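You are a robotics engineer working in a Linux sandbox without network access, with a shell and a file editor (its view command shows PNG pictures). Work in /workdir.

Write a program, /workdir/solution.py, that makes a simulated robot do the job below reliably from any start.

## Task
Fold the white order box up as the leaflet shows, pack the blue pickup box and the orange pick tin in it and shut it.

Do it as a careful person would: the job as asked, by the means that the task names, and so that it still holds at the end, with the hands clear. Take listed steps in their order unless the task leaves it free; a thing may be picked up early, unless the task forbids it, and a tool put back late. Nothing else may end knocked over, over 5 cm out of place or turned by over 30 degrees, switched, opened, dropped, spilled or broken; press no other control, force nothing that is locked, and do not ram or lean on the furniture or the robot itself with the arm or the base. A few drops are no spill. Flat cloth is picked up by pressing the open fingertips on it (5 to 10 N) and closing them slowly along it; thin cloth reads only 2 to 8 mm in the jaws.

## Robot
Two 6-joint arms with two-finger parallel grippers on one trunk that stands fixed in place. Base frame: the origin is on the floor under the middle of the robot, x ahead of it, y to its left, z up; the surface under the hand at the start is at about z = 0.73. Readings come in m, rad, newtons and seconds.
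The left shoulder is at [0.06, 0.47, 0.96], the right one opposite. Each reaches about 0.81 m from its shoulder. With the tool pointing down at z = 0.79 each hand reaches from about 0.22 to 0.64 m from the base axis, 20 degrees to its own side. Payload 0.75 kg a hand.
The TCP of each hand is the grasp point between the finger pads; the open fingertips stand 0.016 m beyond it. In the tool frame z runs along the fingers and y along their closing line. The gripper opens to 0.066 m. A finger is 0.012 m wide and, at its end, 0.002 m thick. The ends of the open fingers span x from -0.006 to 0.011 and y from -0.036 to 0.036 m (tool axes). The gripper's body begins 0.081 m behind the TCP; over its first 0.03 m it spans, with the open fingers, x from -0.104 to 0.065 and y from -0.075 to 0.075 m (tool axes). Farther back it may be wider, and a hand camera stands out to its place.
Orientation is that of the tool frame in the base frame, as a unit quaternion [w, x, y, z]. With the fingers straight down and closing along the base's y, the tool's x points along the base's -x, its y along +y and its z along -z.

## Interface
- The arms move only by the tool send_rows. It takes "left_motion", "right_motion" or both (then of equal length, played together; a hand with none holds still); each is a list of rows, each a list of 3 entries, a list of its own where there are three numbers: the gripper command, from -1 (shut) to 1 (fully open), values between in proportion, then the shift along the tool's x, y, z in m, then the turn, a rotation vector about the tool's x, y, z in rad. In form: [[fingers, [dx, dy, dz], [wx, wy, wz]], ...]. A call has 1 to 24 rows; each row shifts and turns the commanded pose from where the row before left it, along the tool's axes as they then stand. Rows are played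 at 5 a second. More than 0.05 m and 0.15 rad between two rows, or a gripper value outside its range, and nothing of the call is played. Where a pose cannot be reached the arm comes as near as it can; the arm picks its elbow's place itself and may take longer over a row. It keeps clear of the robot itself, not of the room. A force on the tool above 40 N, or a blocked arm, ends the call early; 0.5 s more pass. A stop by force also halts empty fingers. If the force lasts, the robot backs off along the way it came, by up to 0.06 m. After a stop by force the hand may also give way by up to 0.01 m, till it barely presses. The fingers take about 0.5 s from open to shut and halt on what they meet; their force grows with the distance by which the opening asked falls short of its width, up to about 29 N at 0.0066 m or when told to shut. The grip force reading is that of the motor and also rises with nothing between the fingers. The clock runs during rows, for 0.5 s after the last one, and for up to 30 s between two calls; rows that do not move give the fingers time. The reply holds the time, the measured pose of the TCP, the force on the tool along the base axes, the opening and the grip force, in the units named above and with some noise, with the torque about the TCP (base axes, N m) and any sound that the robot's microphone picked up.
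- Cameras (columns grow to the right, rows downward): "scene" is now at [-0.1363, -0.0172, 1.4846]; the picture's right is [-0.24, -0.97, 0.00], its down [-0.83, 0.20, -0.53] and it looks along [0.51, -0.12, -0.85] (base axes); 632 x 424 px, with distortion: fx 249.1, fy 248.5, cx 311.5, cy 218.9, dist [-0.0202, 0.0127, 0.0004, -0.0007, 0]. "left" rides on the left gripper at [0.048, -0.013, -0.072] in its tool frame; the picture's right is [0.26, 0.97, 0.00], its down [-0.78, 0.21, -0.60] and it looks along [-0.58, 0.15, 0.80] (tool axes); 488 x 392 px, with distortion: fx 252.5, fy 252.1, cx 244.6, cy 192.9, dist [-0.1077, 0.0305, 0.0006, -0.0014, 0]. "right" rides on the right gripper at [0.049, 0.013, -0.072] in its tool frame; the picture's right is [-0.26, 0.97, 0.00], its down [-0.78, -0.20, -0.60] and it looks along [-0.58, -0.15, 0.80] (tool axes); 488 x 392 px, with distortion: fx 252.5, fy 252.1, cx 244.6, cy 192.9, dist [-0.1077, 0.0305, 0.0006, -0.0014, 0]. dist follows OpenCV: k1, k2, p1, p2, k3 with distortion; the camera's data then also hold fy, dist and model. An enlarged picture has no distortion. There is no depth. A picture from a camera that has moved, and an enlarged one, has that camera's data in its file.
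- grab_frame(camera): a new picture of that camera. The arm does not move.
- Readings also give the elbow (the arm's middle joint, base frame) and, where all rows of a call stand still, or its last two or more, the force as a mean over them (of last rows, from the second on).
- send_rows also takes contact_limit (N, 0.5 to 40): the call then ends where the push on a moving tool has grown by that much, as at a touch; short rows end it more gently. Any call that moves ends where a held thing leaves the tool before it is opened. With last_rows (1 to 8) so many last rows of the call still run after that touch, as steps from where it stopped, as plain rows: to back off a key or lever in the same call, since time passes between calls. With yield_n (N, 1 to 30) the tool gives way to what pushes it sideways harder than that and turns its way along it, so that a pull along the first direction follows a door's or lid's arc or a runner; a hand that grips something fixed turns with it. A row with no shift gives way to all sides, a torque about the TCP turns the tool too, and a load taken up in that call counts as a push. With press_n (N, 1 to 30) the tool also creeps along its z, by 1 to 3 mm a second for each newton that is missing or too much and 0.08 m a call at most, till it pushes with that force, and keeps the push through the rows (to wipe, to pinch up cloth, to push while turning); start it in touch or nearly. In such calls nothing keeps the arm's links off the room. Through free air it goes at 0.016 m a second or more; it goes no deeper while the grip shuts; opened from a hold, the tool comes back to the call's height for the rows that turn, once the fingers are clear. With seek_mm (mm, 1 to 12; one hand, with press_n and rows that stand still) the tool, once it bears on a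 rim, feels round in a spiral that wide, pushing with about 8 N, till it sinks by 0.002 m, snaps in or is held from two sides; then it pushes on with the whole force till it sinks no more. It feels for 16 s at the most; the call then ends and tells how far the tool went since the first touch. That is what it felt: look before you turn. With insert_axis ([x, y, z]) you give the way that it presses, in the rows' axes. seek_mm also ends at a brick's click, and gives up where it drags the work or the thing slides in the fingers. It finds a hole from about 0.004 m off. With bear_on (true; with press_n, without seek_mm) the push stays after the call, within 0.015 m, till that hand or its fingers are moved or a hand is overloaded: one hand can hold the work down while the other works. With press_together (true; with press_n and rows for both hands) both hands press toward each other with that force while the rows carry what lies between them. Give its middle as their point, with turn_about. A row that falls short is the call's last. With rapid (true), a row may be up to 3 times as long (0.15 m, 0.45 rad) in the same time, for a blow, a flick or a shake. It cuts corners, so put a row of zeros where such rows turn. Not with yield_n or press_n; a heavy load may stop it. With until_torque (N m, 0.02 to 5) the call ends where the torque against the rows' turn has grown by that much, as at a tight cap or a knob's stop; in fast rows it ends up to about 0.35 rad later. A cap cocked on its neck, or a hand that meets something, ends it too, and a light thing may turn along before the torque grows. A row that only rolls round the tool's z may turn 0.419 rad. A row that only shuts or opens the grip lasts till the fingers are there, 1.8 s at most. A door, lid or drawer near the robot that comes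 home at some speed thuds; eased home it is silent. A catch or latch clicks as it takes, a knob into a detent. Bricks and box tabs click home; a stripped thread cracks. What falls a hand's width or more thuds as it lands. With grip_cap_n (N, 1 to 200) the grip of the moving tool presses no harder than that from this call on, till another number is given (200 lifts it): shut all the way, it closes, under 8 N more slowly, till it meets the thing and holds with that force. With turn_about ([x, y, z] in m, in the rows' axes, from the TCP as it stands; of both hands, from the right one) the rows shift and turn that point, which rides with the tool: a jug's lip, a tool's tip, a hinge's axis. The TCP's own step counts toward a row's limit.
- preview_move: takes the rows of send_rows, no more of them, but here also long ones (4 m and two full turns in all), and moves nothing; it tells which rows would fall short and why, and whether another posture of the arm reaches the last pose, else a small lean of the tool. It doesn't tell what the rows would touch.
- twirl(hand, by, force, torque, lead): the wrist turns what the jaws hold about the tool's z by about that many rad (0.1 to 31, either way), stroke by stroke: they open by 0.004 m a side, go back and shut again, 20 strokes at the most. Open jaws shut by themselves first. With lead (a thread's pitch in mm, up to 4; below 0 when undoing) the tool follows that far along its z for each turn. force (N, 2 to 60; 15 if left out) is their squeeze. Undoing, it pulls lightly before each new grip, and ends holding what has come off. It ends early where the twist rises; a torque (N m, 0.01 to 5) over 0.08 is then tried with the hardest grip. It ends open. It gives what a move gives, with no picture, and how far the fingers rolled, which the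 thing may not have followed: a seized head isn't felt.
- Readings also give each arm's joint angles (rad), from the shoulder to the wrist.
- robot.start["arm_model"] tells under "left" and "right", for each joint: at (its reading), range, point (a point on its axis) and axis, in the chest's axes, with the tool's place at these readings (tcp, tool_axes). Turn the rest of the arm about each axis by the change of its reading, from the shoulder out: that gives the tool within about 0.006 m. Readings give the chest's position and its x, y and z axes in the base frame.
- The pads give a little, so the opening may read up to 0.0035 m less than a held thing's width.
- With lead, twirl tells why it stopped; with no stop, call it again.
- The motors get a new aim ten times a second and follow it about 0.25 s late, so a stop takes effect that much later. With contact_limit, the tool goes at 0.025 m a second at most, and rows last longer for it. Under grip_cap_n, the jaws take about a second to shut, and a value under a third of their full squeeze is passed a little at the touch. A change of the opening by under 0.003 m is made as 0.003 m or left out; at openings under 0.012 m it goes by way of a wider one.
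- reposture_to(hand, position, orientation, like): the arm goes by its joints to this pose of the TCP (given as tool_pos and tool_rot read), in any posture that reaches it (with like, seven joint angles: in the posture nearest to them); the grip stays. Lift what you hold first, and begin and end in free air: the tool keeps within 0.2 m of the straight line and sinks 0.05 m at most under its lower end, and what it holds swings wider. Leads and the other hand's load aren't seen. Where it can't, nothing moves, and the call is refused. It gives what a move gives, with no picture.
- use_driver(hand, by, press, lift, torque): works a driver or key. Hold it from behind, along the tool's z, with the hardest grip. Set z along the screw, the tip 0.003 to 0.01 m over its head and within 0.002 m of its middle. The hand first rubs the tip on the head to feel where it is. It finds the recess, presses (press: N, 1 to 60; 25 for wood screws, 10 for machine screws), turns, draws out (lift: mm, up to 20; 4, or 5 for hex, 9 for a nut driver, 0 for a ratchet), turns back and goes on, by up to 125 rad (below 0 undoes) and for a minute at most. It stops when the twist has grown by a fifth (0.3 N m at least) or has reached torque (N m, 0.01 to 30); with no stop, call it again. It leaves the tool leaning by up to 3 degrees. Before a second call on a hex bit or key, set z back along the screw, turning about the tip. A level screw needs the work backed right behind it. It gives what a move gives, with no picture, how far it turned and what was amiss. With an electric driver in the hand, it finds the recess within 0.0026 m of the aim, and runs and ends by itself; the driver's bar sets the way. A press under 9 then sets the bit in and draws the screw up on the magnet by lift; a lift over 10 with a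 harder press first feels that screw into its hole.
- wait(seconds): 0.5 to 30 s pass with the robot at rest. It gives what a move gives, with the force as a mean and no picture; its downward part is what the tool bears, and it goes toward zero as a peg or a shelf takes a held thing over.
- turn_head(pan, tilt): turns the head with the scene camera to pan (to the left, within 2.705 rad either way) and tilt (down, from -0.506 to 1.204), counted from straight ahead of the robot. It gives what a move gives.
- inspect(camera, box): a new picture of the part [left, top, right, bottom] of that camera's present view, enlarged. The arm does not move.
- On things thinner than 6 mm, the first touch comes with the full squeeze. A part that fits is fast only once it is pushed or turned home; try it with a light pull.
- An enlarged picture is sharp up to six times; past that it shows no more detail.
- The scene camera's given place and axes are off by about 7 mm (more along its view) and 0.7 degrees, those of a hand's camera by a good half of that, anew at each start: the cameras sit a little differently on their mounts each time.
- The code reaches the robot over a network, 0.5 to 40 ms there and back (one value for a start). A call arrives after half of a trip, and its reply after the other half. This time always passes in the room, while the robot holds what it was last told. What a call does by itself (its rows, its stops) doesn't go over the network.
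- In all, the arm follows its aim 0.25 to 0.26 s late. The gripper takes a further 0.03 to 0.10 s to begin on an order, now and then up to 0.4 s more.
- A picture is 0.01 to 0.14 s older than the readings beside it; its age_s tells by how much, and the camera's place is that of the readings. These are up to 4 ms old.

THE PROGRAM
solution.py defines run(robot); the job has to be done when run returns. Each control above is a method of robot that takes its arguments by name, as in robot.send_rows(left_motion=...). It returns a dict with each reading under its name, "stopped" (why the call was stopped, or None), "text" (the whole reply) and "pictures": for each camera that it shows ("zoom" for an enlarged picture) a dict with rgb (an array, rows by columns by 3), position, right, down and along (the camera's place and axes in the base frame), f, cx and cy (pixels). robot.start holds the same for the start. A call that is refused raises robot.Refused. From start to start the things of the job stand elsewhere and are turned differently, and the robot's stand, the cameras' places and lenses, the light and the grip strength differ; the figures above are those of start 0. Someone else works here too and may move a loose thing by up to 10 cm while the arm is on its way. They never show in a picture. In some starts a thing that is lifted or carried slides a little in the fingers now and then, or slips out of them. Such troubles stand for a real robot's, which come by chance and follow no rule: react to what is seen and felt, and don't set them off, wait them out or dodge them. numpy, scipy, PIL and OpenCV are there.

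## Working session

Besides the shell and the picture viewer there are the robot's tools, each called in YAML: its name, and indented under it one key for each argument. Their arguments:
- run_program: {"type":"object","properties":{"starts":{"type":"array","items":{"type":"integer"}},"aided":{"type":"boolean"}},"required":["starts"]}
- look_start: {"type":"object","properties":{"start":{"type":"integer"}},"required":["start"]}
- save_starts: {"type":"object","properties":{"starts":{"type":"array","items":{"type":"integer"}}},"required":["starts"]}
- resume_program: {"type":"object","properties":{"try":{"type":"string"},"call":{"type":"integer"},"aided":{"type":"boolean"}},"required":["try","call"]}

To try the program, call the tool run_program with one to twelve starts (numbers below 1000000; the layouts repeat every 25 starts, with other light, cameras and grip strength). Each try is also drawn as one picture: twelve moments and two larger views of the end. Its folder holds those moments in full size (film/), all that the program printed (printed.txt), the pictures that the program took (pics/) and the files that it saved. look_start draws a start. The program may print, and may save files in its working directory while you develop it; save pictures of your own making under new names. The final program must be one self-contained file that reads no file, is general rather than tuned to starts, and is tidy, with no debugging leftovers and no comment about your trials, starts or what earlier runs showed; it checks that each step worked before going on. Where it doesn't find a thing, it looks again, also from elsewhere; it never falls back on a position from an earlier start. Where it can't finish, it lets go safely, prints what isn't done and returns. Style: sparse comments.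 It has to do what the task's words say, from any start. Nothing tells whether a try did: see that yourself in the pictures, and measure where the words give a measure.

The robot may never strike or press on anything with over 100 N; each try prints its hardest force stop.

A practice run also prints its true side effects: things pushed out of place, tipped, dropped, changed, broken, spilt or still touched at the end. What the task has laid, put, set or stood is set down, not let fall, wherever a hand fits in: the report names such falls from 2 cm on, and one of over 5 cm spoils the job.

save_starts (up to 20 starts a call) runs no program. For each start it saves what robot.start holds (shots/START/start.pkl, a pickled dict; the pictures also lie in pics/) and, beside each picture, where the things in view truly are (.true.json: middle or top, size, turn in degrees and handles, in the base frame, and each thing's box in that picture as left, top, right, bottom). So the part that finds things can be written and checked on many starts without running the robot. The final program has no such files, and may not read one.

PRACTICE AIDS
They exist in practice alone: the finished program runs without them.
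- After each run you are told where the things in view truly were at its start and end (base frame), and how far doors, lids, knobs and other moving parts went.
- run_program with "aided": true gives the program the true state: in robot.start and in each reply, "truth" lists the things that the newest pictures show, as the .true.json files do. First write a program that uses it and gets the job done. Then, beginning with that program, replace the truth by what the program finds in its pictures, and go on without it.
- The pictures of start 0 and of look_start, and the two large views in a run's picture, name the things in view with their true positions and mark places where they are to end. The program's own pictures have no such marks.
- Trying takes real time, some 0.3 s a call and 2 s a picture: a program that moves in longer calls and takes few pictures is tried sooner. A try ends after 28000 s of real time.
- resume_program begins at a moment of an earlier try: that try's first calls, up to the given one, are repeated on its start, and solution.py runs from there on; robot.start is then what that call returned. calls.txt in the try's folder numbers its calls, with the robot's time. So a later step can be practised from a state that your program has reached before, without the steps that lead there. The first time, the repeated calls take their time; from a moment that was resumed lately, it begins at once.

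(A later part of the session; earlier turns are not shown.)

```bash
cd /workdir; ls; wc -l dev/*.py; cat dev/lib.py
```

```text
ana1.py
ana2.py
ana3.py
ana4.py
ana5.py
ana6.py
dev
log.pkl
mk.sh
mock.py
mont.py
pics
rect.py
runs
shots
solution.py
start0
top.py
v
   18 dev/a2.py
   10 dev/a3.py
   18 dev/a4.py
   22 dev/a5.py
   26 dev/aid.py
  139 dev/base.py
   14 dev/e1.py
   27 dev/e2.py
   37 dev/e3.py
   14 dev/e4.py
   26 dev/e5.py
   31 dev/e6.py
   27 dev/e7.py
   24 dev/e8.py
   20 dev/f1.py
   93 dev/fold.py
  126 dev/fold_old.py
   27 dev/g1.py
   43 dev/g2.py
   25 dev/g3.py
   46 dev/g4.py
   34 dev/g5.py
   10 dev/g6.py
   16 dev/g7.py
    9 dev/g8.py
    5 dev/g9.py
   11 dev/h1.py
    7 dev/h2.py
    4 dev/h3.py
    6 dev/h4.py
    5 dev/i1.py
   12 dev/i2.py
   10 dev/i3.py
    7 dev/i4.py
   10 dev/i5.py
   28 dev/id1.py
   17 dev/id2.py
   36 dev/job.py
   24 dev/kin.py
  217 dev/lib.py
  106 dev/lid.py
  160 dev/steps.py
  151 dev/steps_051.py
 1698 total
import re
import numpy as np
import cv2
from scipy.spatial.transform import Rotation as Rot

X, Y, Z = np.eye(3)
DEG = np.pi / 180
TABLE = 0.73
TIP = 0.016
JAWS = 0.066
KP = np.array([77, 210, 190, 38, 60, 15])
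EFFORT = np.array([3, 3, 3, 0.8, 1.2, 0.3])
LOW = np.array([-3.05, -1.81, 0.04, -3.05, -1.83, -3.05])
HIGH = np.array([3.05, 1.22, 3.10, 3.05, 2.19, 3.05])
UPPER, FORE, HAND, CRANK = 0.3058, 0.3, 0.216, 0.196
FLANGE = np.array([[0, 0, 1.0], [0, 1, 0], [-1, 0, 0]])
HULL = np.array([[x, y, z] for xs, y0, zs in (((-22, 22), 75, (-97, -124)), ((48, 65), 22, (-86, -108)),
                                              ((-50, -104), 30, (-121, -156)), ((-35, 35), 35, (-216, -250)))
                 for x in xs for y in (-y0, y0) for z in zs]) / 1000


class Failed(Exception):
    pass


def unit(v):
    return np.asarray(v, float) / np.linalg.norm(v)


def rotv(v):
    return cv2.Rodrigues(np.asarray(v, float))[0]


def logr(R):
    return Rot.from_matrix(R).as_rotvec()


def frame(z, y):
    z = unit(z)
    y = unit(y - np.dot(y, z) * z)
    return np.column_stack([np.cross(y, z), y, z])


class Pose:
    """Point between the fingertips, tool axes, jaw opening, and the push wanted at a point of the tool."""

    def __init__(self, p, R, w=JAWS, F=(0, 0, 0), at=(0, 0, 0)):
        self.p, self.R, self.w = np.array(p, float), R, w
        self.F, self.at = np.array(F, float), np.array(at, float)

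    def but(self, **changes):
        return Pose(**{**vars(self), **changes})

    def up(self, height):
        return self.but(p=self.p + height * Z, F=(0, 0, 0))

    def back(self, way):
        return self.but(p=self.p - way * self.R[:, 2], F=(0, 0, 0))

    def toward(self, other, t):
        mix = lambda a, b: a + (b - a) * t
        return Pose(mix(self.p, other.p), self.R @ rotv(logr(self.R.T @ other.R) * t), mix(self.w, other.w),
                    mix(self.F, other.F), mix(self.at, other.at))


class Arm:
    def __init__(self, name, start):
        self.name = name
        self.side = 1 if name == 'left' else -1
        self.shoulder = np.array([0.06, 0.47 * self.side, 0.96])
        self.trim = np.array([0, -0.004, -0.001, 0.007, -0.002, -0.003])
        self.q = np.zeros(6)
        self.read(start)
        self.settle(self.opening)

    def read(self, reply):
        get = lambda key: np.array(reply[f'{self.name}_{key}'])
        self.R = Rot.from_quat(np.roll(get('tool_rot'), -1)).as_matrix()
        self.tip = get('tool_pos') + TIP * self.R[:, 2]
        self.force, self.torque = get('wrist_force'), get('torque')
        self.opening, self.squeeze = float(get('opening')), float(get('grasp_force'))
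        q = self.ik(self.tip, self.R)[0]
        self.went, self.q = np.clip((q - self.q) / 0.006, -1, 1), q

    def settle(self, w):
        """The commanded pose is the measured one."""
        self.cmd = self.aim = Pose(self.tip, self.R, w)
        self.qa, self.easy, self.band = self.q, self.q, np.zeros(6)
        self.slack, self.run, self.load, self.bias = np.zeros((4, 6))

    def fk(self, q):
        R, p, axes, points = np.eye(3), self.shoulder, [], []
        links = (0 * X, UPPER * (X * np.sin(CRANK) + Z * np.cos(CRANK)), 0 * X, FORE * X, 0 * X, HAND * X)
        for axis, angle, link in zip((Z, Y, Y, X, Y, X), q - [0, 0, np.pi / 2, 0, 0, 0], links):
            axes.append(R @ axis)
            points.append(p)
            R = R @ rotv(axis * angle)
            p = p + R @ link
        return p, R @ FLANGE, np.vstack([np.cross(axes, p - np.array(points)).T, np.array(axes).T])

    def ik(self, p, R):
        d = p - HAND * R[:, 2] - self.shoulder
        reach = np.linalg.norm(d)
        far = np.clip(reach, 0.05, UPPER + FORE - 1e-4)
        yaw, rise = np.arctan2(d[1], d[0]), np.arcsin(d[2] / reach)
        corner = lambda a, b: np.arccos((a * a + far * far - b * b) / (2 * a * far))
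        shoulder, slope = np.pi / 2 - rise - corner(UPPER, FORE) - CRANK, corner(FORE, UPPER) - rise
        M = (rotv(Z * yaw) @ rotv(Y * slope)).T @ R @ FLANGE.T
        return np.array([yaw, shoulder, slope + np.pi / 2 - shoulder, np.arctan2(M[1, 0], -M[2, 0]),
                         np.arccos(np.clip(M[0, 0], -1, 1)), np.arctan2(M[0, 1], M[0, 2])]), reach

    def room(self, poses):
        """How comfortably the arm gets through these poses: under 0 it doesn't, 1 is ample."""
        worst, before = 1.0, None
        for pose in poses:
            q, reach = self.ik(pose.p, pose.R)
            hull = pose.p + HULL @ pose.R.T
            plate = np.maximum(hull[:, 0] - 0.205, hull[:, 2] - 0.84).min()
            worst = min(worst, (0.592 - reach) / 0.05, (reach - 0.17) / 0.05, (np.minimum(q - LOW, HIGH - q).min() - 0.05) / 0.3,
                        (q[4] - 0.25) / 0.4, plate / 0.02, -1 if before is not None and np.abs(q - before).max() > 2.5 else 1)
            before = q
        return worst

    def row(self, pose):
        """One row to the pose, with what the soft joints need on top for their friction and for the push."""
        q, reach = self.ik(pose.p, pose.R)
        far = reach - 0.45
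        band = np.array([4.2, 11 + 28 * far, 5.2, 1.5, 1.5, 2]) / 1000
        sag = np.array([0, -55 * far, 44 * far + 220 * far ** 2, 0, 0, 0]) / 1000
        load = self.fk(q)[2].T @ np.r_[pose.F, np.cross(pose.R @ pose.at, pose.F)] / KP
        self.slack = np.clip(self.slack + (q - self.qa + load - self.load) / 0.002, -1, 1)
        self.run = np.where(self.run * (q - self.qa) < 0, 0, self.run) + q - self.qa
        self.qa, self.load, self.aim, self.band = q, load, pose, band
        self.easy = q + band * self.slack + load + self.bias
        was, goal = self.cmd.back(TIP), Pose(*self.fk(q + band * self.slack + sag + self.trim + load + self.bias)[:2]).back(TIP)
        shift, turn = was.R.T @ (goal.p - was.p), logr(was.R.T @ goal.R)
        share = 1 / max(1, np.linalg.norm(shift) / 0.049, np.linalg.norm(turn) / 0.148)
        self.cmd = was.toward(goal, share).back(-TIP)
        return [float(np.clip(2 * pose.w / JAWS - 1, -1, 1)), (shift * share).tolist(), (turn * share).tolist()]

    def push(self):
        """The force that the tool puts on the work, from how far the joints are held back; smooth joints count most."""
        J = self.fk(self.q)[2]
        J = J[:3] + np.cross(J[3:].T, self.R @ self.aim.at).T
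        doubt = KP * (0.004 + self.band * (1 - np.abs(self.went)))
        return np.linalg.lstsq(J.T / doubt[:, None], KP * (self.easy - self.q - self.band * self.went) / doubt, rcond=None)[0]

    def learn(self):
        moved = np.abs(self.run) > 0.012
        change = 0.6 * (moved | (np.arange(6) > 2)) * np.clip(self.qa - self.q, -0.015, 0.015)
        self.trim, self.easy = self.trim + change, self.easy - change
        self.qa = self.q

    def lean_in(self):
        """Push harder where the work holds the hand back."""
        self.bias = np.clip(self.bias + 0.6 * (self.qa - self.q), -EFFORT / KP, EFFORT / KP)

    def route(self, goal, height):
        """Over to the goal by the joints, with the fingertips at least this high."""
        ends = [e.up(max(0, height - e.p[2])) for e in (self.aim, goal)]
        qs = [self.ik(e.p, e.R)[0] for e in ends]
        count = int(max(np.abs(qs[1] - qs[0]).max() / 0.12, np.linalg.norm(ends[1].p - ends[0].p) / 0.036)) + 1
        way = []
        for t in np.linspace(0, 1, count + 1):
            pose = Pose(*self.fk(qs[0] + (qs[1] - qs[0]) * t)[:2], ends[0].toward(ends[1], t).w)
            way.append(pose.up(max(0, height - pose.p[2])))
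        return way + [goal]


class Motion:
    def __init__(self, robot):
        self.robot = robot
        self.left, self.right = self.arms = [Arm(name, robot.start) for name in ('left', 'right')]

    def take(self, reply):
        for arm in self.arms:
            arm.read(reply)
        self.reply = reply
        return reply

    def move(self, ways, step=0.035, turn=0.125, free=False, **options):
        rows = {}
        for arm, way in ways.items():
            rows[arm], a = [], arm.aim
            for b in way:
                count = int(np.ceil(max(np.linalg.norm(b.p - a.p) / step, np.linalg.norm(logr(a.R.T @ b.R)) / turn,
                                        np.linalg.norm(b.F - a.F) / 4, 1) - 1e-6))
                rows[arm] += [a.toward(b, (i + 1) / count) for i in range(count)]
                a = b
        while any(rows.values()):
            count = min(24, max(map(len, rows.values())))
            poses = {arm: (way + [way[-1] if way else arm.aim] * count)[:count] for arm, way in rows.items()}
            call = {arm.name + '_motion': [arm.row(pose) for pose in way] for arm, way in poses.items()}
            text = self.robot.preview_move(**call)['text']
            if 'would fall short' in text:
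                raise Failed(text)
            stop = self.take(self.robot.send_rows(**call, **options))['stopped']
            if stop:
                count = int(re.search(r'row (\d+)', stop + ' row 1').group(1))
                aims = {arm: poses[arm][count - 1] if arm in poses else arm.aim for arm in self.arms}
                for arm in self.arms:
                    arm.settle(aims[arm].w)
                if 'left the tool' not in stop:
                    raise Failed(stop)
                rows = {arm: [aims[arm]] + rows.get(arm, [])[count:] for arm in self.arms}
            else:
                rows = {arm: way[count:] for arm, way in rows.items()}
        if free:
            for arm in ways:
                arm.learn()
        return True

    def go(self, arm, *way, **options):
        return self.move({arm: way}, **options)

    def travel(self, arm, goal, height=TABLE + 0.085):
        return self.go(arm, *arm.route(goal, height), goal, free=True)
```

```bash
cd /workdir; cat dev/fold.py dev/steps.py
```

```text
MM = 0.001
# name: middle of the crease, way out from it, width, length (mm, box frame)
FLAPS = {'left side': ((-91.5, 0), (-1, 0), 50.3, 190), 'right side': ((91.5, 0), (1, 0), 50.3, 190),
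         'lid flap': ((0, 328), (0, 1), 42, 166), 'front wall': ((0, -98.3), (0, -1), 103.7, 183)}


def sin(degrees):
    return np.sin(degrees * DEG)


def cos(degrees):
    return np.cos(degrees * DEG)


def moment(angle, rest=0.0):
    """What a crease of 190 mm takes to hold at this angle (N mm)."""
    return 230 * np.clip((angle - rest) / (rest * 2 / 3 + 13.5), 0, 1)


class Box:
    def __init__(self, c, yaw, angles=None):
        self.c, self.yaw, self.B = np.array([c[0], c[1], TABLE]), yaw, rotv(Z * yaw)
        self.angles = dict(angles or {})

    def at(self, u, v, z=0.0):
        return self.c + self.B @ np.array([u, v, z]) * MM

    def stages(self, goal, count):
        return [Box(self.c + (goal.c - self.c) * t, self.yaw + (goal.yaw - self.yaw) * t) for t in np.linspace(0, 1, count)]


class Crease:
    """A crease that lies on the table, and a hand set to it that leans toward its shoulder."""

    def __init__(self, box, name, arm, along=0.0, lean=30):
        (u, v), out, self.width, self.length = FLAPS[name]
        self.name = name
        self.n = box.B @ np.array([*out, 0.0])
        self.a = np.cross(Z, self.n)
        self.a *= np.sign(self.a @ (arm.shoulder - box.at(u, v)))
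        self.o = box.at(u, v) + self.a * along * MM
        self.flip = np.sign(np.cross(Z, self.n) @ self.a)
        self.lean = lean

    def tip(self, out, z, w, push=(0, 0), tilt=12, lean=None):
        """The outer fingertip so far outside the crease and above the table; a tilt raises the inner one."""
        lean = self.lean if lean is None else lean
        across = cos(tilt) * self.n - sin(tilt) * Z
        back = cos(lean) * (cos(tilt) * Z + sin(tilt) * self.n) + sin(lean) * self.a
        p = self.o + (self.n * out + Z * (z + 5 * sin(lean))) * MM - across * w / 2
        return Pose(p, frame(-back, self.flip * across), w, push[0] * self.n + push[1] * Z, self.flip * Y * w / 2)

    def bend(self, angle, depth, w, rest=0.0, squeeze=0.0, tilt=12):
        """The finger holds the flap at this angle, its tip so far past the flap's edge."""
        along, normal = np.array([cos(angle), sin(angle)]), np.array([-sin(angle), cos(angle)])
        slope = min(tilt + 5, 90 - angle)
        tip = self.width * along - 1.5 * normal + [0, 1.5] - depth * np.array([sin(slope), cos(slope)])
        lever = self.width - depth * (slope < tilt + 5)
        push = moment(angle, rest) * self.length / 190 / lever * normal - squeeze * along
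        return self.tip(tip[0], max(tip[1], 0), w, push, tilt)

    def anchor(self, arm):
        """Take the crease's place from where the fingertip has met the work."""
        at = arm.aim.at
        self.o = self.o + arm.tip + arm.R @ at - arm.aim.p - arm.aim.R @ at

    def felt(self, arm):
        """Where the outer fingertip is: outside the crease and above the table."""
        d = (arm.tip + arm.R @ (self.flip * Y) * arm.opening / 2 - self.o) / MM
        return np.array([d @ self.n, d[2] - 5 * sin(self.lean)])


class Folder(Motion):
    def finger(self, arm, p, least=0, out=None, reach=0.565):
        """Shut fingers set on a point, leaning toward their shoulder as far as the reach asks."""
        out = unit((p - arm.shoulder) * [1, 1, 0]) if out is None else out
        for lean in np.arange(least, 60, 2) * DEG:
            z = out * np.sin(lean) - Z * np.cos(lean)
            if np.linalg.norm(p - HAND * z - arm.shoulder) < reach:
                break
        return Pose(p + Z * 0.005 * np.sin(lean), frame(z, np.cross(Z, out)), 0.0)

    def shift(self, box, goal, spots):
        """Slide the blank to the goal under two fingers."""
        stages = box.stages(goal, 4)
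        ways = {}
        for arm, choice in zip(self.arms, spots):
            tracks = [[self.finger(arm, b.at(u, v, 3)) for b in stages] for u, v in choice]
            ways[arm] = max(tracks, key=lambda way: min(arm.room(way), 0.3))
        self.move({arm: arm.route(way[0].up(0.015), TABLE + 0.1) for arm, way in ways.items()}, free=True)
        self.move({arm: [way[0]] + [p.but(F=-9 * Z) for p in way + way[-1:] * 2] + [way[-1], way[-1].up(0.015)]
                   for arm, way in ways.items()}, step=0.012)
        self.move({arm: [way[-1].up(0.08)] for arm, way in ways.items()})
class Sides(Folder):
    def hold(self, arm, p, press=17, lean=22, out=None):
        """Bring shut fingers over a point; gives the pose that presses on it."""
        return self.finger(arm, p, lean, out).but(F=-press * Z)

    def against(self, arm, way, other, hold, **options):
        """Move one hand while the other holds the work against its push."""
        return self.move({arm: way, other: [hold.but(F=hold.F - 0.6 * p.F * [1, 1, 0]) for p in way]}, **options)

    def engage(self, arm, c, rest, w, other, hold, push):
        """Pin the blank with one hand; slide a fingertip of the other along the table to the flap's edge."""
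        edge = c.width * (cos(rest) - 0.3 * sin(rest))
        away = c.width + 10
        self.move({arm: arm.route(c.tip(away, 30, w), TABLE + 0.09), other: other.route(hold.up(0.03), TABLE + 0.09)}, free=True)
        self.move({arm: [c.tip(away, 12, w)], other: [hold.up(0.012)]}, free=True, step=0.008)
        self.move({arm: [c.tip(away, 0, w), c.tip(away, 0, w, (0, -5))], other: [hold.up(0), hold]}, step=0.005)
        self.against(arm, [c.tip(edge + 5, 0, w, (-3, -4)), c.tip(edge, 0, w, (-6, -4)), c.tip(edge, 0, w, (-push, -4))], other, hold)
        self.note('engaged', c, arm)
        c.anchor(arm)
        return edge

    def pry(self, c, rest, inside, arm, other, hold, push):
        """Break in a crease that lies this far inside the flap's own, by lifting the blank at the flap's edge."""
        w = 0.05
        span = inside + self.engage(arm, c, rest, w, other, hold, push)
        need = 270 / span
        lift = lambda t: c.tip(span * cos(t) - inside, span * sin(t), w, (-push * cos(t) - need * sin(t), need * cos(t) - push * sin(t)))
        self.against(arm, [lift(t) for t in (1.5, 4, 7, 11, 16, 21, 26, 31, 36, 37)], other, hold)
        self.note('pried', c, arm, 'wall top', 'inner wall')
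        self.against(arm, [lift(t) for t in (30, 22, 14, 8, 4)], other, hold)
        self.against(arm, [c.tip(c.width, 15, w), c.tip(c.width + 15, 15, w)], other, hold)
        self.move({arm: [arm.aim.up(0.06)], other: [hold.up(0), hold.up(0.08)]})

    def pry_side(self, box, name, arm, other):
        rest = box.angles[name]
        hold = self.hold(other, box.at(-120 * np.sign(FLAPS[name][0][0]), 0, 3))
        self.pry(Crease(box, name, arm, 0, 22), rest, 183, arm, other, hold, 10 if rest < 4 else 6)

    def sweep(self, box, name, arm, other, top=142):
        """Fold a side in, far enough over for it to spring back upright."""
        c, w, rest = Crease(box, name, arm, 20), 0.036, box.angles[name]
        hold = self.hold(other, box.at(-40 * np.sign(FLAPS[name][0][0]), 60 * other.side, 3), 17, 28, -other.side * box.B @ Y)
        self.engage(arm, c, rest, w, other, hold, 7)
        for pair in np.reshape(np.r_[rest + 6, rest + 14, np.linspace(rest + 24, top, 11), top], (-1, 2)):
            way = [c.bend(t, min(15, c.width * sin(rest) + 0.3 * (t - rest)), w, rest, 8 * cos(min(1.2 * t, 90))) for t in pair]
            self.against(arm, way, other, hold)
            arm.lean_in()
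        self.note('swept', c, arm)
        arm.bias = np.zeros(6)
        self.against(arm, [c.bend(t, 15, w, 75) for t in np.linspace(top - 10, 68, 5)] + [c.tip(26, 70, w)], other, hold)
        self.move({arm: [arm.aim.up(0.02)], other: [hold.up(0), hold.up(0.09)]})

    def ear(self, box, s, e, lean, top=162):
        """One finger takes an ear round by its free end, then the jaws pinch it toward its side; s and e tell the corner."""
        def pose(angle, push=1.3):
            late = np.clip(angle / 90, 0, 1)
            r = (56 - 0.33 * lean) * (1 - late) + 38 * late
            w = min(60, 2 * r * sin(angle) - 8) if angle > 90 else np.clip(1.2 * angle, 0, 60)
            p = box.at(s * (99.5 - r * sin(angle) + w / 2), -1.8 + e * (93.2 + r * cos(angle)), 27)
            R = frame([0, -e * sin(lean), -cos(lean)], X * e)
            return Pose(p, box.B @ R, w * MM, box.B @ [-s * cos(angle), -e * sin(angle), 0] * push * (angle < 140))
        return ([pose(-36, 0)] + [pose(t) for t in (-10, 5, 20, 35, 50, 50, 65, 80, 95, 110, 125, 140, 152, top, top, top, top)],
                [pose(t, 0) for t in (140, 115, 90, 65)])

    def ears(self, box, e, arm, other):
        hold = self.hold(other, box.at(8, -75 if e > 0 else 62, 3), 15, 32, box.B @ Y * e)
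        for s in (1, -1):
            way, back = max((self.ear(box, s, e, lean) for lean in (30, 20, 10, 38, 45)), key=lambda ways: min(arm.room(ways[0]), 0.3))
            name = ('left ' if s < 0 else 'right ') + ('back' if e > 0 else 'front') + ' ear'
            if s > 0:
                self.move({arm: arm.route(way[0].up(0.045), TABLE + 0.09), other: other.route(hold.up(0.012), TABLE + 0.09)}, free=True)
                self.move({arm: way[:1], other: [hold.up(0), hold]}, step=0.015)
            else:
                self.go(arm, *arm.route(way[0], TABLE + 0.085))
            self.go(arm, *way)
            self.note('round %.1f' % (arm.opening * 1000), None, None, name, name.split()[0] + ' side')
            self.go(arm, *back, back[-1].up(0.06))
            self.note('rest', None, None, name, name.split()[0] + ' side')
        self.go(other, hold.up(0), hold.up(0.09))

    def astride(self, box, s, v):
        """Shut jaws at the foot of a side wall, leaning so that they hold it upright."""
        return Pose(box.at(s * 92.5, v, 9), frame(box.B @ [s * sin(9), -sin(30), -cos(30)], box.B @ X), 0.0)

    def pinch(self, arm, take):
        self.go(arm, *[take.but(w=w).up(w / 8) for w in (0.054, 0.054, 0.04, 0.02, 0, 0, 0, 0, 0, 0, 0)], grip_cap_n=14, step=0.02)

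    def unpinch(self, arm, take):
        self.go(arm, take, *[take.but(w=w).up(h) for w, h in ((0, 0), (0.012, 0.001), (0.014, 0.002), (0.02, 0.012), (0.034, 0.025))],
                take.but(w=0.04).up(0.08), step=0.02)

    def tip_tray(self, box, arm, other):
        """Break in the front crease: the front wall is pinned and the tray is tipped by its near side, pinched upright."""
        hold = self.hold(other, box.at(0, -120, 3), 17, 34, box.B @ Y)
        take, hinge = self.astride(box, -1, 28), box.at(0, -98.3, 1.5)

        def tipped(angle):
            Q = rotv(box.B @ X * angle * DEG)
            return Pose(hinge + Q @ (take.p - hinge), Q @ take.R, 0.0, Q @ Z * 2.2 * (angle > 0))
        self.move({arm: arm.route(take.but(w=0.054).up(0.065), TABLE + 0.09), other: other.route(hold.up(0.012), TABLE + 0.09)}, free=True)
        self.go(other, hold.up(0), hold)
        self.pinch(arm, take)
        self.note('gripped %.1f' % (arm.opening * 1000), None, None, 'left side', 'front wall')
        self.go(arm, *[tipped(t) for t in np.linspace(5, 40, 8)], tipped(40))
        self.note('tipped', None, None, 'left side', 'front wall', 'back wall')
        self.go(arm, *[tipped(t) for t in np.linspace(34, 0, 6)], take, take.up(-0.003).but(F=-15 * Z))
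        self.go(other, hold.up(0), hold.up(0.06))

    def roll(self, box, arm, other):
        """Stand the front wall up and roll its inner wall over the ears."""
        c = Crease(box, 'front wall', arm, 10, 20)
        names = 'wall top', 'inner wall', 'left side', 'right side', 'left front ear', 'right front ear'
        near, far = self.astride(box, -1, 28), self.astride(box, 1, 15)

        def lead(out, z, tilt, w, push=(0, 0)):
            """The leading fingertip at this place; the other trails it."""
            pose = c.tip(out + w * cos(tilt), z - w * sin(tilt), w * MM, push, tilt, 22 * (1 - tilt / 45))
            return pose.but(at=-pose.at)

        def over(angle, r, tilt, w, need=7):
            return lead(-3 - 4 * min(angle / 135, 1) - r * sin(angle) + 2 * cos(angle), 53 + r * cos(angle) + 2 * sin(angle), tilt, w,
                        (-need * max(cos(angle), 0), -need * sin(angle)))

        def say(tag):
            self.note('%s %.1f' % (tag, arm.opening * 1000), None, None, *names)
        self.travel(arm, lead(122, 16, 45, 0), TABLE + 0.09)
        hold = other.aim
        arc = lambda t, r: lead(r * cos(t), r * sin(t) + 1.5, 45, 0, (-2.8 * sin(t), 2.8 * cos(t)))
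        for tag, way in (('under', [lead(122, 7, 45, 0), lead(108, 7, 45, 0), lead(96, 7, 45, 0)]), (90, [arc(12, 93), arc(20, 90), arc(30, 86), arc(45, 84), arc(60, 84), arc(75, 84), arc(90, 84)]),
                         (75, [over(10, 33, 45, 20), over(25, 34, 45, 42), over(40, 35, 45, 56), over(55, 35, 42, 58), over(76, 35, 33, 56)])):
            self.against(arm, way, other, hold)
            say(tag)
        self.unpinch(other, near)
        say('let go')
        self.travel(other, far.but(w=0.054).up(0.07), TABLE + 0.085)
        self.pinch(other, far)
        self.go(other, far.up(-0.003).but(F=-8 * Z))
        say('far')
        self.go(arm, over(85, 35, 28, 52), over(92, 35, 24, 49), over(105, 35, 17, 46), over(120, 36, 9, 42))
        say(120)
        self.go(arm, over(135, 40, 0, 40), over(146, 47, -4, 36), over(152, 53, -5, 33), lead(-29, 3, -5, 33), lead(-29, 3, -5, 33), grip_cap_n=200)
        say(150)
        vice = lambda w, tilt: lead(0, 0, tilt, w).but(p=lead(-max(w, 10) / 2 + 2, 3, 0, 0).p)
        self.go(arm, *[vice(w, tilt) for w, tilt in ((26, -5), (20, -3), (14, -1), (7, 1), (0, 3), (0, 5), (0, 5))])
        say('shut')
        for _ in range(5):
            if arm.opening < 0.0105:
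                break
            self.go(arm, *[vice(0, tilt) for tilt in (0, -5, -5, 0, 6, 6)])
            say('rock')
        self.go(arm, *[vice(0, 0)] * 5, grip_cap_n=10)
        self.go(arm, *[arm.aim.up(-0.003).but(F=-15 * Z)] * 3)
        say('down')
        top = arm.aim.but(p=arm.tip * [1, 1, 0] + Z * (TABLE + 0.054), w=0.004)
        self.go(arm, arm.aim.up(0.005), *[top.but(w=0.024).up(h) for h in (-0.044, -0.044, -0.02, 0.01)], *[top.up(0.01)] * 3, grip_cap_n=200)
        self.go(arm, top.up(0), *[top.but(F=-20 * Z)] * 3, step=0.005)
        say('pressed')
        self.go(arm, top.up(0), top.up(0.03))
        self.unpinch(other, far)
        say('rolled')
```

```bash
cd /workdir; cat dev/lid.py dev/aid.py dev/job.py; cat dev/i5.py; cat mk.sh
```

```text
STAND, REST = 95, 84


def chain(back, lid, s, out=0.0):
    """Where a point of the lid is (v, z): so far along it from its crease, and so far off its inner face."""
    return (np.array([94.9, 1.5]) + 50 * np.array([cos(back), sin(back)]) + s * np.array([cos(back + lid), sin(back + lid)])
            + out * np.array([-sin(back + lid), cos(back + lid)]))


class Lid(Sides):
    def on_flap(self, box, back, lid, flap, lean=0, pull=0, w=0.0, r=13):
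        """Jaws on the faces of the lid's flap, for these angles of the three creases."""
        total = back + lid + flap
        way, normal = np.array([0, cos(total), sin(total)]), np.array([0, -sin(total), cos(total)])
        p = box.at(0, *chain(back, lid, 183.2)) + box.B @ way * r * MM
        return Pose(p, box.B @ frame(sin(lean) * X - cos(lean) * way, -normal), w, box.B @ [0, cos(back + lid), sin(back + lid)] * pull)

    def on_front(self, box, tilt=0, w=0.0):
        """Jaws on the faces of the front wall, with the tray tipped on that wall's foot."""
        Q, foot = rotv(box.B @ X * tilt * DEG), box.at(0, -100)
        return Pose(foot + Q @ (box.at(-40, -95, 24) - foot), Q @ frame(box.B @ [sin(25), 0, -cos(25)], box.B @ Y), w)

    def raise_lid(self, box, arm, other, goal):
        """Stand the back wall and the lid up, and turn the box to the goal by the flap."""
        names = 'back wall', 'lid', 'lid flap'
        r = 4
        at = lambda *angles, **more: self.on_flap(box, *angles, lean=25, r=r, **more)
        wait, hold = at(0, 0, 35, w=JAWS).but(p=box.at(0, 362, 38)), self.on_front(box)
        self.move({arm: arm.route(wait.up(0.04), TABLE + 0.09), other: other.route(hold.but(w=0.045).up(0.05), TABLE + 0.085)}, free=True)
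        self.move({arm: [wait], other: [hold.but(w=0.045)]}, free=True, step=0.015)
        self.go(other, *[hold.but(w=w) for w in (0.03, 0.015, 0, 0)], grip_cap_n=200)
        self.note('front %.1f' % (other.opening * 1000), None, None, 'wall top', 'inner wall')
        self.go(other, *[self.on_front(box, t) for t in (3, 6, 10, 14, 14)])
        self.go(arm, wait.but(p=box.at(0, 332, 44)), at(9, 2, 8, w=0.045))
        self.go(other, *[self.on_front(box, t) for t in (9, 4, 0, -3, -6)], self.on_front(box, -6).but(F=-3 * Z))
        self.go(arm, at(9, 2, 5, w=0.02), at(9, 2, 3), at(9, 2, 3))
        slip = (other.tip - other.aim.p) @ box.B @ Y
        box = Box(box.at(0, slip / MM), box.yaw)
        r += (arm.tip - at(9, 2, 3).p) @ box.B @ Y / MM + 4
        self.note('gripped %.1f %.1f' % (arm.opening * 1000, r), None, None, *names)
        for tag, way in (('A', [at(t, 8, 0) for t in range(17, 90, 8)] + [at(92, 14, 0), at(92, 24, 0)]),
                         ('B', [at(92 - 52 * t, 24 + 62 * t, -12 * t) for t in np.linspace(0.15, 1, 7)]),
                         ('D', [at(44, t, 0) for t in (64, STAND - 44)])):
            self.go(arm, *way)
            self.note('%s %.1f %s' % (tag, arm.opening * 1000, (box.B.T @ (arm.tip - arm.aim.p) * 1000).round()), None, None, *names)
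        self.go(other, hold, *[hold.but(w=0.03)] * 2, hold.but(w=0.03).up(0.04), self.finger(other, box.at(0, -200, 80), 26).but(w=0.03),
                self.finger(other, np.array([0.33, -0.3, 0.87])))
        self.go(arm, *[self.on_flap(b, 44, STAND - 44, 0, 25, r=r) for b in box.stages(goal, 16)])
        seen = self.note('turned', None, None, *names)
        self.go(arm, *[arm.aim.but(p=arm.aim.p + (goal.c - seen.c) * [0, 1, 0])] * 2)
        self.note('centred', None, None, *names)

    def on_lid(self, box, total, u, s, n):
        """A point by the standing lid, and the lid's axes: across it, along it and off its inner face."""
        L = box.B @ np.column_stack([X, [0, cos(total), sin(total)], [0, -sin(total), cos(total)]])
        return box.at(0, *chain(44, 0, 0)) + L @ [u, s, n] * MM, L

    def on_wing(self, box, total, side, angle, w=0.0):
        """Jaws on the faces of a wing, from its upper end."""
        way = np.array([side * cos(angle), 0, sin(angle)])
        p, L = self.on_lid(box, total, *([87.3 * side, 140, 0] + 17 * way))
        return Pose(p, L @ frame(-cos(62) * way - sin(62) * Y, np.cross(way, Y)), w)

    def round_wing(self, box, total, side, u, n, w, tilt):
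        """Jaws across the lid's edge, with the finger behind the lid so far out from the wing's crease and off the lid."""
        across, way = np.array([side * sin(tilt), 0, cos(tilt)]), np.array([side * cos(tilt), 0, -sin(tilt)])
        p, L = self.on_lid(box, total, *([(87.3 + u) * side, 110, n] + across * w / 2))
        return Pose(p, L @ frame(-cos(20) * way - sin(20) * Y, side * across), w * MM)

    def both(self, way, **options):
        return self.move({arm: way(-arm.side) for arm in self.arms}, **options)

    def fold_wings(self, box):
        """Roll the wings in, then pinch them flat on the lid, so that they spring back square."""
        left, right = self.arms
        names = 'back wall', 'lid', 'left lid wing', 'right lid wing'
        say = lambda tag: self.note('%s %s' % (tag, [(round(a.opening * 1000), (box.B.T @ (a.tip - a.aim.p) * 1000).round().astype(int).tolist()) for a in self.arms]), None, None, *names)
        wing = lambda *more: self.on_wing(box, STAND, *more)
        self.go(right, *right.route(wing(1, 0, JAWS).back(0.05).up(0.02), TABLE + 0.2))
        for arm in (right, left):
            wide = wing(-arm.side, 0, JAWS)
            if arm is left:
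                free = left.aim.but(w=0.04)
                self.go(left, free, free, free.back(0.052), wide.back(0.1))
            self.go(arm, wide.back(0.045), free=True)
            self.go(arm, wide, *[wide.but(w=w) for w in (0.04, 0.02, 0, 0)], step=0.02)
        say('taken')
        for a, b in (((0, 0), (60, 60)), ((60, 60), (142, 45)), ((142, 45), (70, 70)), ((70, 70), (60, 142)), ((60, 142), (68, 68))):
            self.both(lambda side: [wing(side, t) for t in np.linspace(a[side > 0], b[side > 0], 10)])
            say(b)
        self.both(lambda side: [self.on_wing(box, REST, side, 68, w).back(d) for w, d in ((0, 0), (0.02, 0), (0.03, 0), (0.03, 0.045))])
        box = say('free')
        self.zoom(box, 130, 200)
        at = lambda *more: self.round_wing(box, REST, *more)
        self.both(lambda side: [at(side, 25, -28, 66, 25).up(0.07), at(side, 15, -28, 66, 25)], free=True)
        self.both(lambda side: [at(side, -10, -28, 66, 25), at(side, -10, -10, 54, 25), at(side, -10, 5, 44, 25), at(side, -10, 18, 40, 25)], step=0.015)
        say('backed')
        self.zoom(box, 130, 200)
        self.both(lambda side: [at(side, u, 18, w, t) for u, w, t in ((-12, 36, 17), (-14, 33, 8), (-18, 30, 0), (-23, 26, 0))])
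        say('round')
        self.both(lambda side: [at(side, u, 18, w, 0) for u, w in ((-27, 20), (-29, 12), (-30, 0), (-30, 0), (-30, 0), (-30, 0))])
        say('pinched')
        self.zoom(box, 130, 200)
        self.both(lambda side: [at(side, u, n, w, 0) for u, n, w in ((-30, 14, 20), (-24, 14, 34), (-10, 14, 36), (5, 10, 40), (35, 5, 45))])
        say('rest')
        self.zoom(box, 130, 200)
np.set_printoptions(precision=3, suppress=True, linewidth=200)
def sync(m, arm, up=0.0):
    p = arm.tip - TIP * arm.R[:, 2] + Z * up; R = arm.R
    m.take(m.robot.reposture_to(hand=arm.name, position=p.tolist(), orientation=np.roll(Rot.from_matrix(R).as_quat(), 1).tolist()))
    arm.settle(arm.opening); arm.cmd = Pose(p + TIP * R[:, 2], R)
class Truth:
    def __init__(s, m):
        s.m = m; s.T = {}; take = m.take; s.add(m.robot.start)
        def t(r):
            for l in r.get('text', '').splitlines():
                if 'heard' in l: print('  ', l)
            s.add(r); return take(r)
        m.take = t
    def add(s, r):
        for t in r.get('truth', []): s.T[t['name'].replace('white order box ', '')] = t
    def look(s, cam='scene'):
        r = s.m.robot.grab_frame(camera=cam); s.add(r); s.fresh = {t['name'].replace('white order box ', '') for t in r.get('truth', [])}; return s.pose()
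    def pose(s):
        c = np.array(s.T['inside']['top']); c[2] = TABLE
        l = np.array(s.T['back wall']['pivot']) - np.array(s.T['front wall']['pivot'])
        a, b = np.arctan2(-l[0], l[1]), s.T['inside']['yaw'] * DEG
        return c, rotv(Z * (a if abs(a - b) < 0.6 * DEG else b))
    def __getitem__(s, k): return s.T[k]['now'] if k in s.T else None
    def say(s, a, tag, *parts):
        c, B = s.pose()
        print(tag, *[s[p] for p in parts], f"w{a.opening*1000:.1f}/{a.squeeze}", 'M', (B.T @ a.torque).round(1), 'F', (B.T @ a.force).round(0).astype(int), 'e', (1000 * B.T @ (a.tip - a.aim.p)).round(0).astype(int), s.T['inside']['top'], round(np.degrees(logr(B)[2])))
class Job(Lid):
    def __init__(s, robot):
        super().__init__(robot); s.T = Truth(s)
    def shift(s, box, goal, spots):
        super().shift(box, goal, spots); s.goal = goal
    def look(s, cam='scene'):
        if type(s.robot).__name__ == 'Mock' and hasattr(s, 'goal'):
            s.z = 0; return Box(s.goal.c, s.goal.yaw, {**{k: v['now'] for k, v in s.T.T.items() if 'now' in v}, **getattr(s, 'fake', {})})
        c, B = s.T.look(cam); s.z = s.T.T['inside']['top'][2]
        return Box(c, logr(B)[2], {k: v['now'] for k, v in s.T.T.items() if 'now' in v})
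    def park(s, arm):
        s.travel(arm, s.finger(arm, np.array([0.33, -0.33 if arm is s.right else 0.47, 0.93])), 0.86)
    def zoom(s, box, v=0, size=150):
        pic = s.robot.grab_frame(camera='scene')['pictures']['scene']
        d = box.at(0, v, 20) - pic['position']; z = d @ pic['along']
        x, y = pic['cx'] + pic['f'] * (d @ pic['right']) / z, pic['cy'] + pic['f'] * (d @ pic['down']) / z
        s.T.add(s.robot.inspect(camera='scene', box=[int(x - size / 2), int(y - size / 3), int(x + size / 2), int(y + size / 3)]))
    def note(s, tag, c=None, arm=None, *names):
        b = s.look(); t = ''
        if c: F = arm.push(); t = f"{c.name} {b.angles.get(c.name)} at {c.felt(arm).round().astype(int)} F{np.round([F @ c.n, F @ c.a, F[2]]).astype(int)}"
        print(tag, t, *[b.angles.get(n) if n in getattr(s.T, 'fresh', ()) else '?' for n in names], (b.c[:2] * 1000).round().astype(int), round(s.z * 1000 - 733), round(b.yaw / DEG))
        return b
def resumed(robot, c, yaw, **fake):
    j = Job(robot)
    if type(robot).__name__ == 'Mock':
        j.goal = Box(c, yaw * DEG); j.fake = {k.replace('_', ' '): v for k, v in fake.items()}
    else:
        for a in j.arms: sync(j, a, 0.005)
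    return j
def guarded(f):
    def run(robot):
        try: f(robot)
        except Failed as e:
            import traceback
            print('FAILED', str(e)[:230], [f'{x.name}:{x.lineno}' for x in traceback.extract_tb(e.__traceback__)][1:-1])
    return run
@guarded
def run(robot):
    j = resumed(robot, (0.395, 0.089), 0, left_side=72, right_side=72)
    box = j.look()
    j.tip_tray(box, j.left, j.right)
    j.roll(box, j.right, j.left)
    face = Box((0.34, 0.01), -90 * DEG)
    box = j.look(); j.goal = face
    j.raise_lid(box, j.left, j.right, face)
    j.fold_wings(face)
cat dev/lib.py dev/fold.py dev/steps.py dev/lid.py dev/aid.py dev/job.py "$@" > solution.py
```

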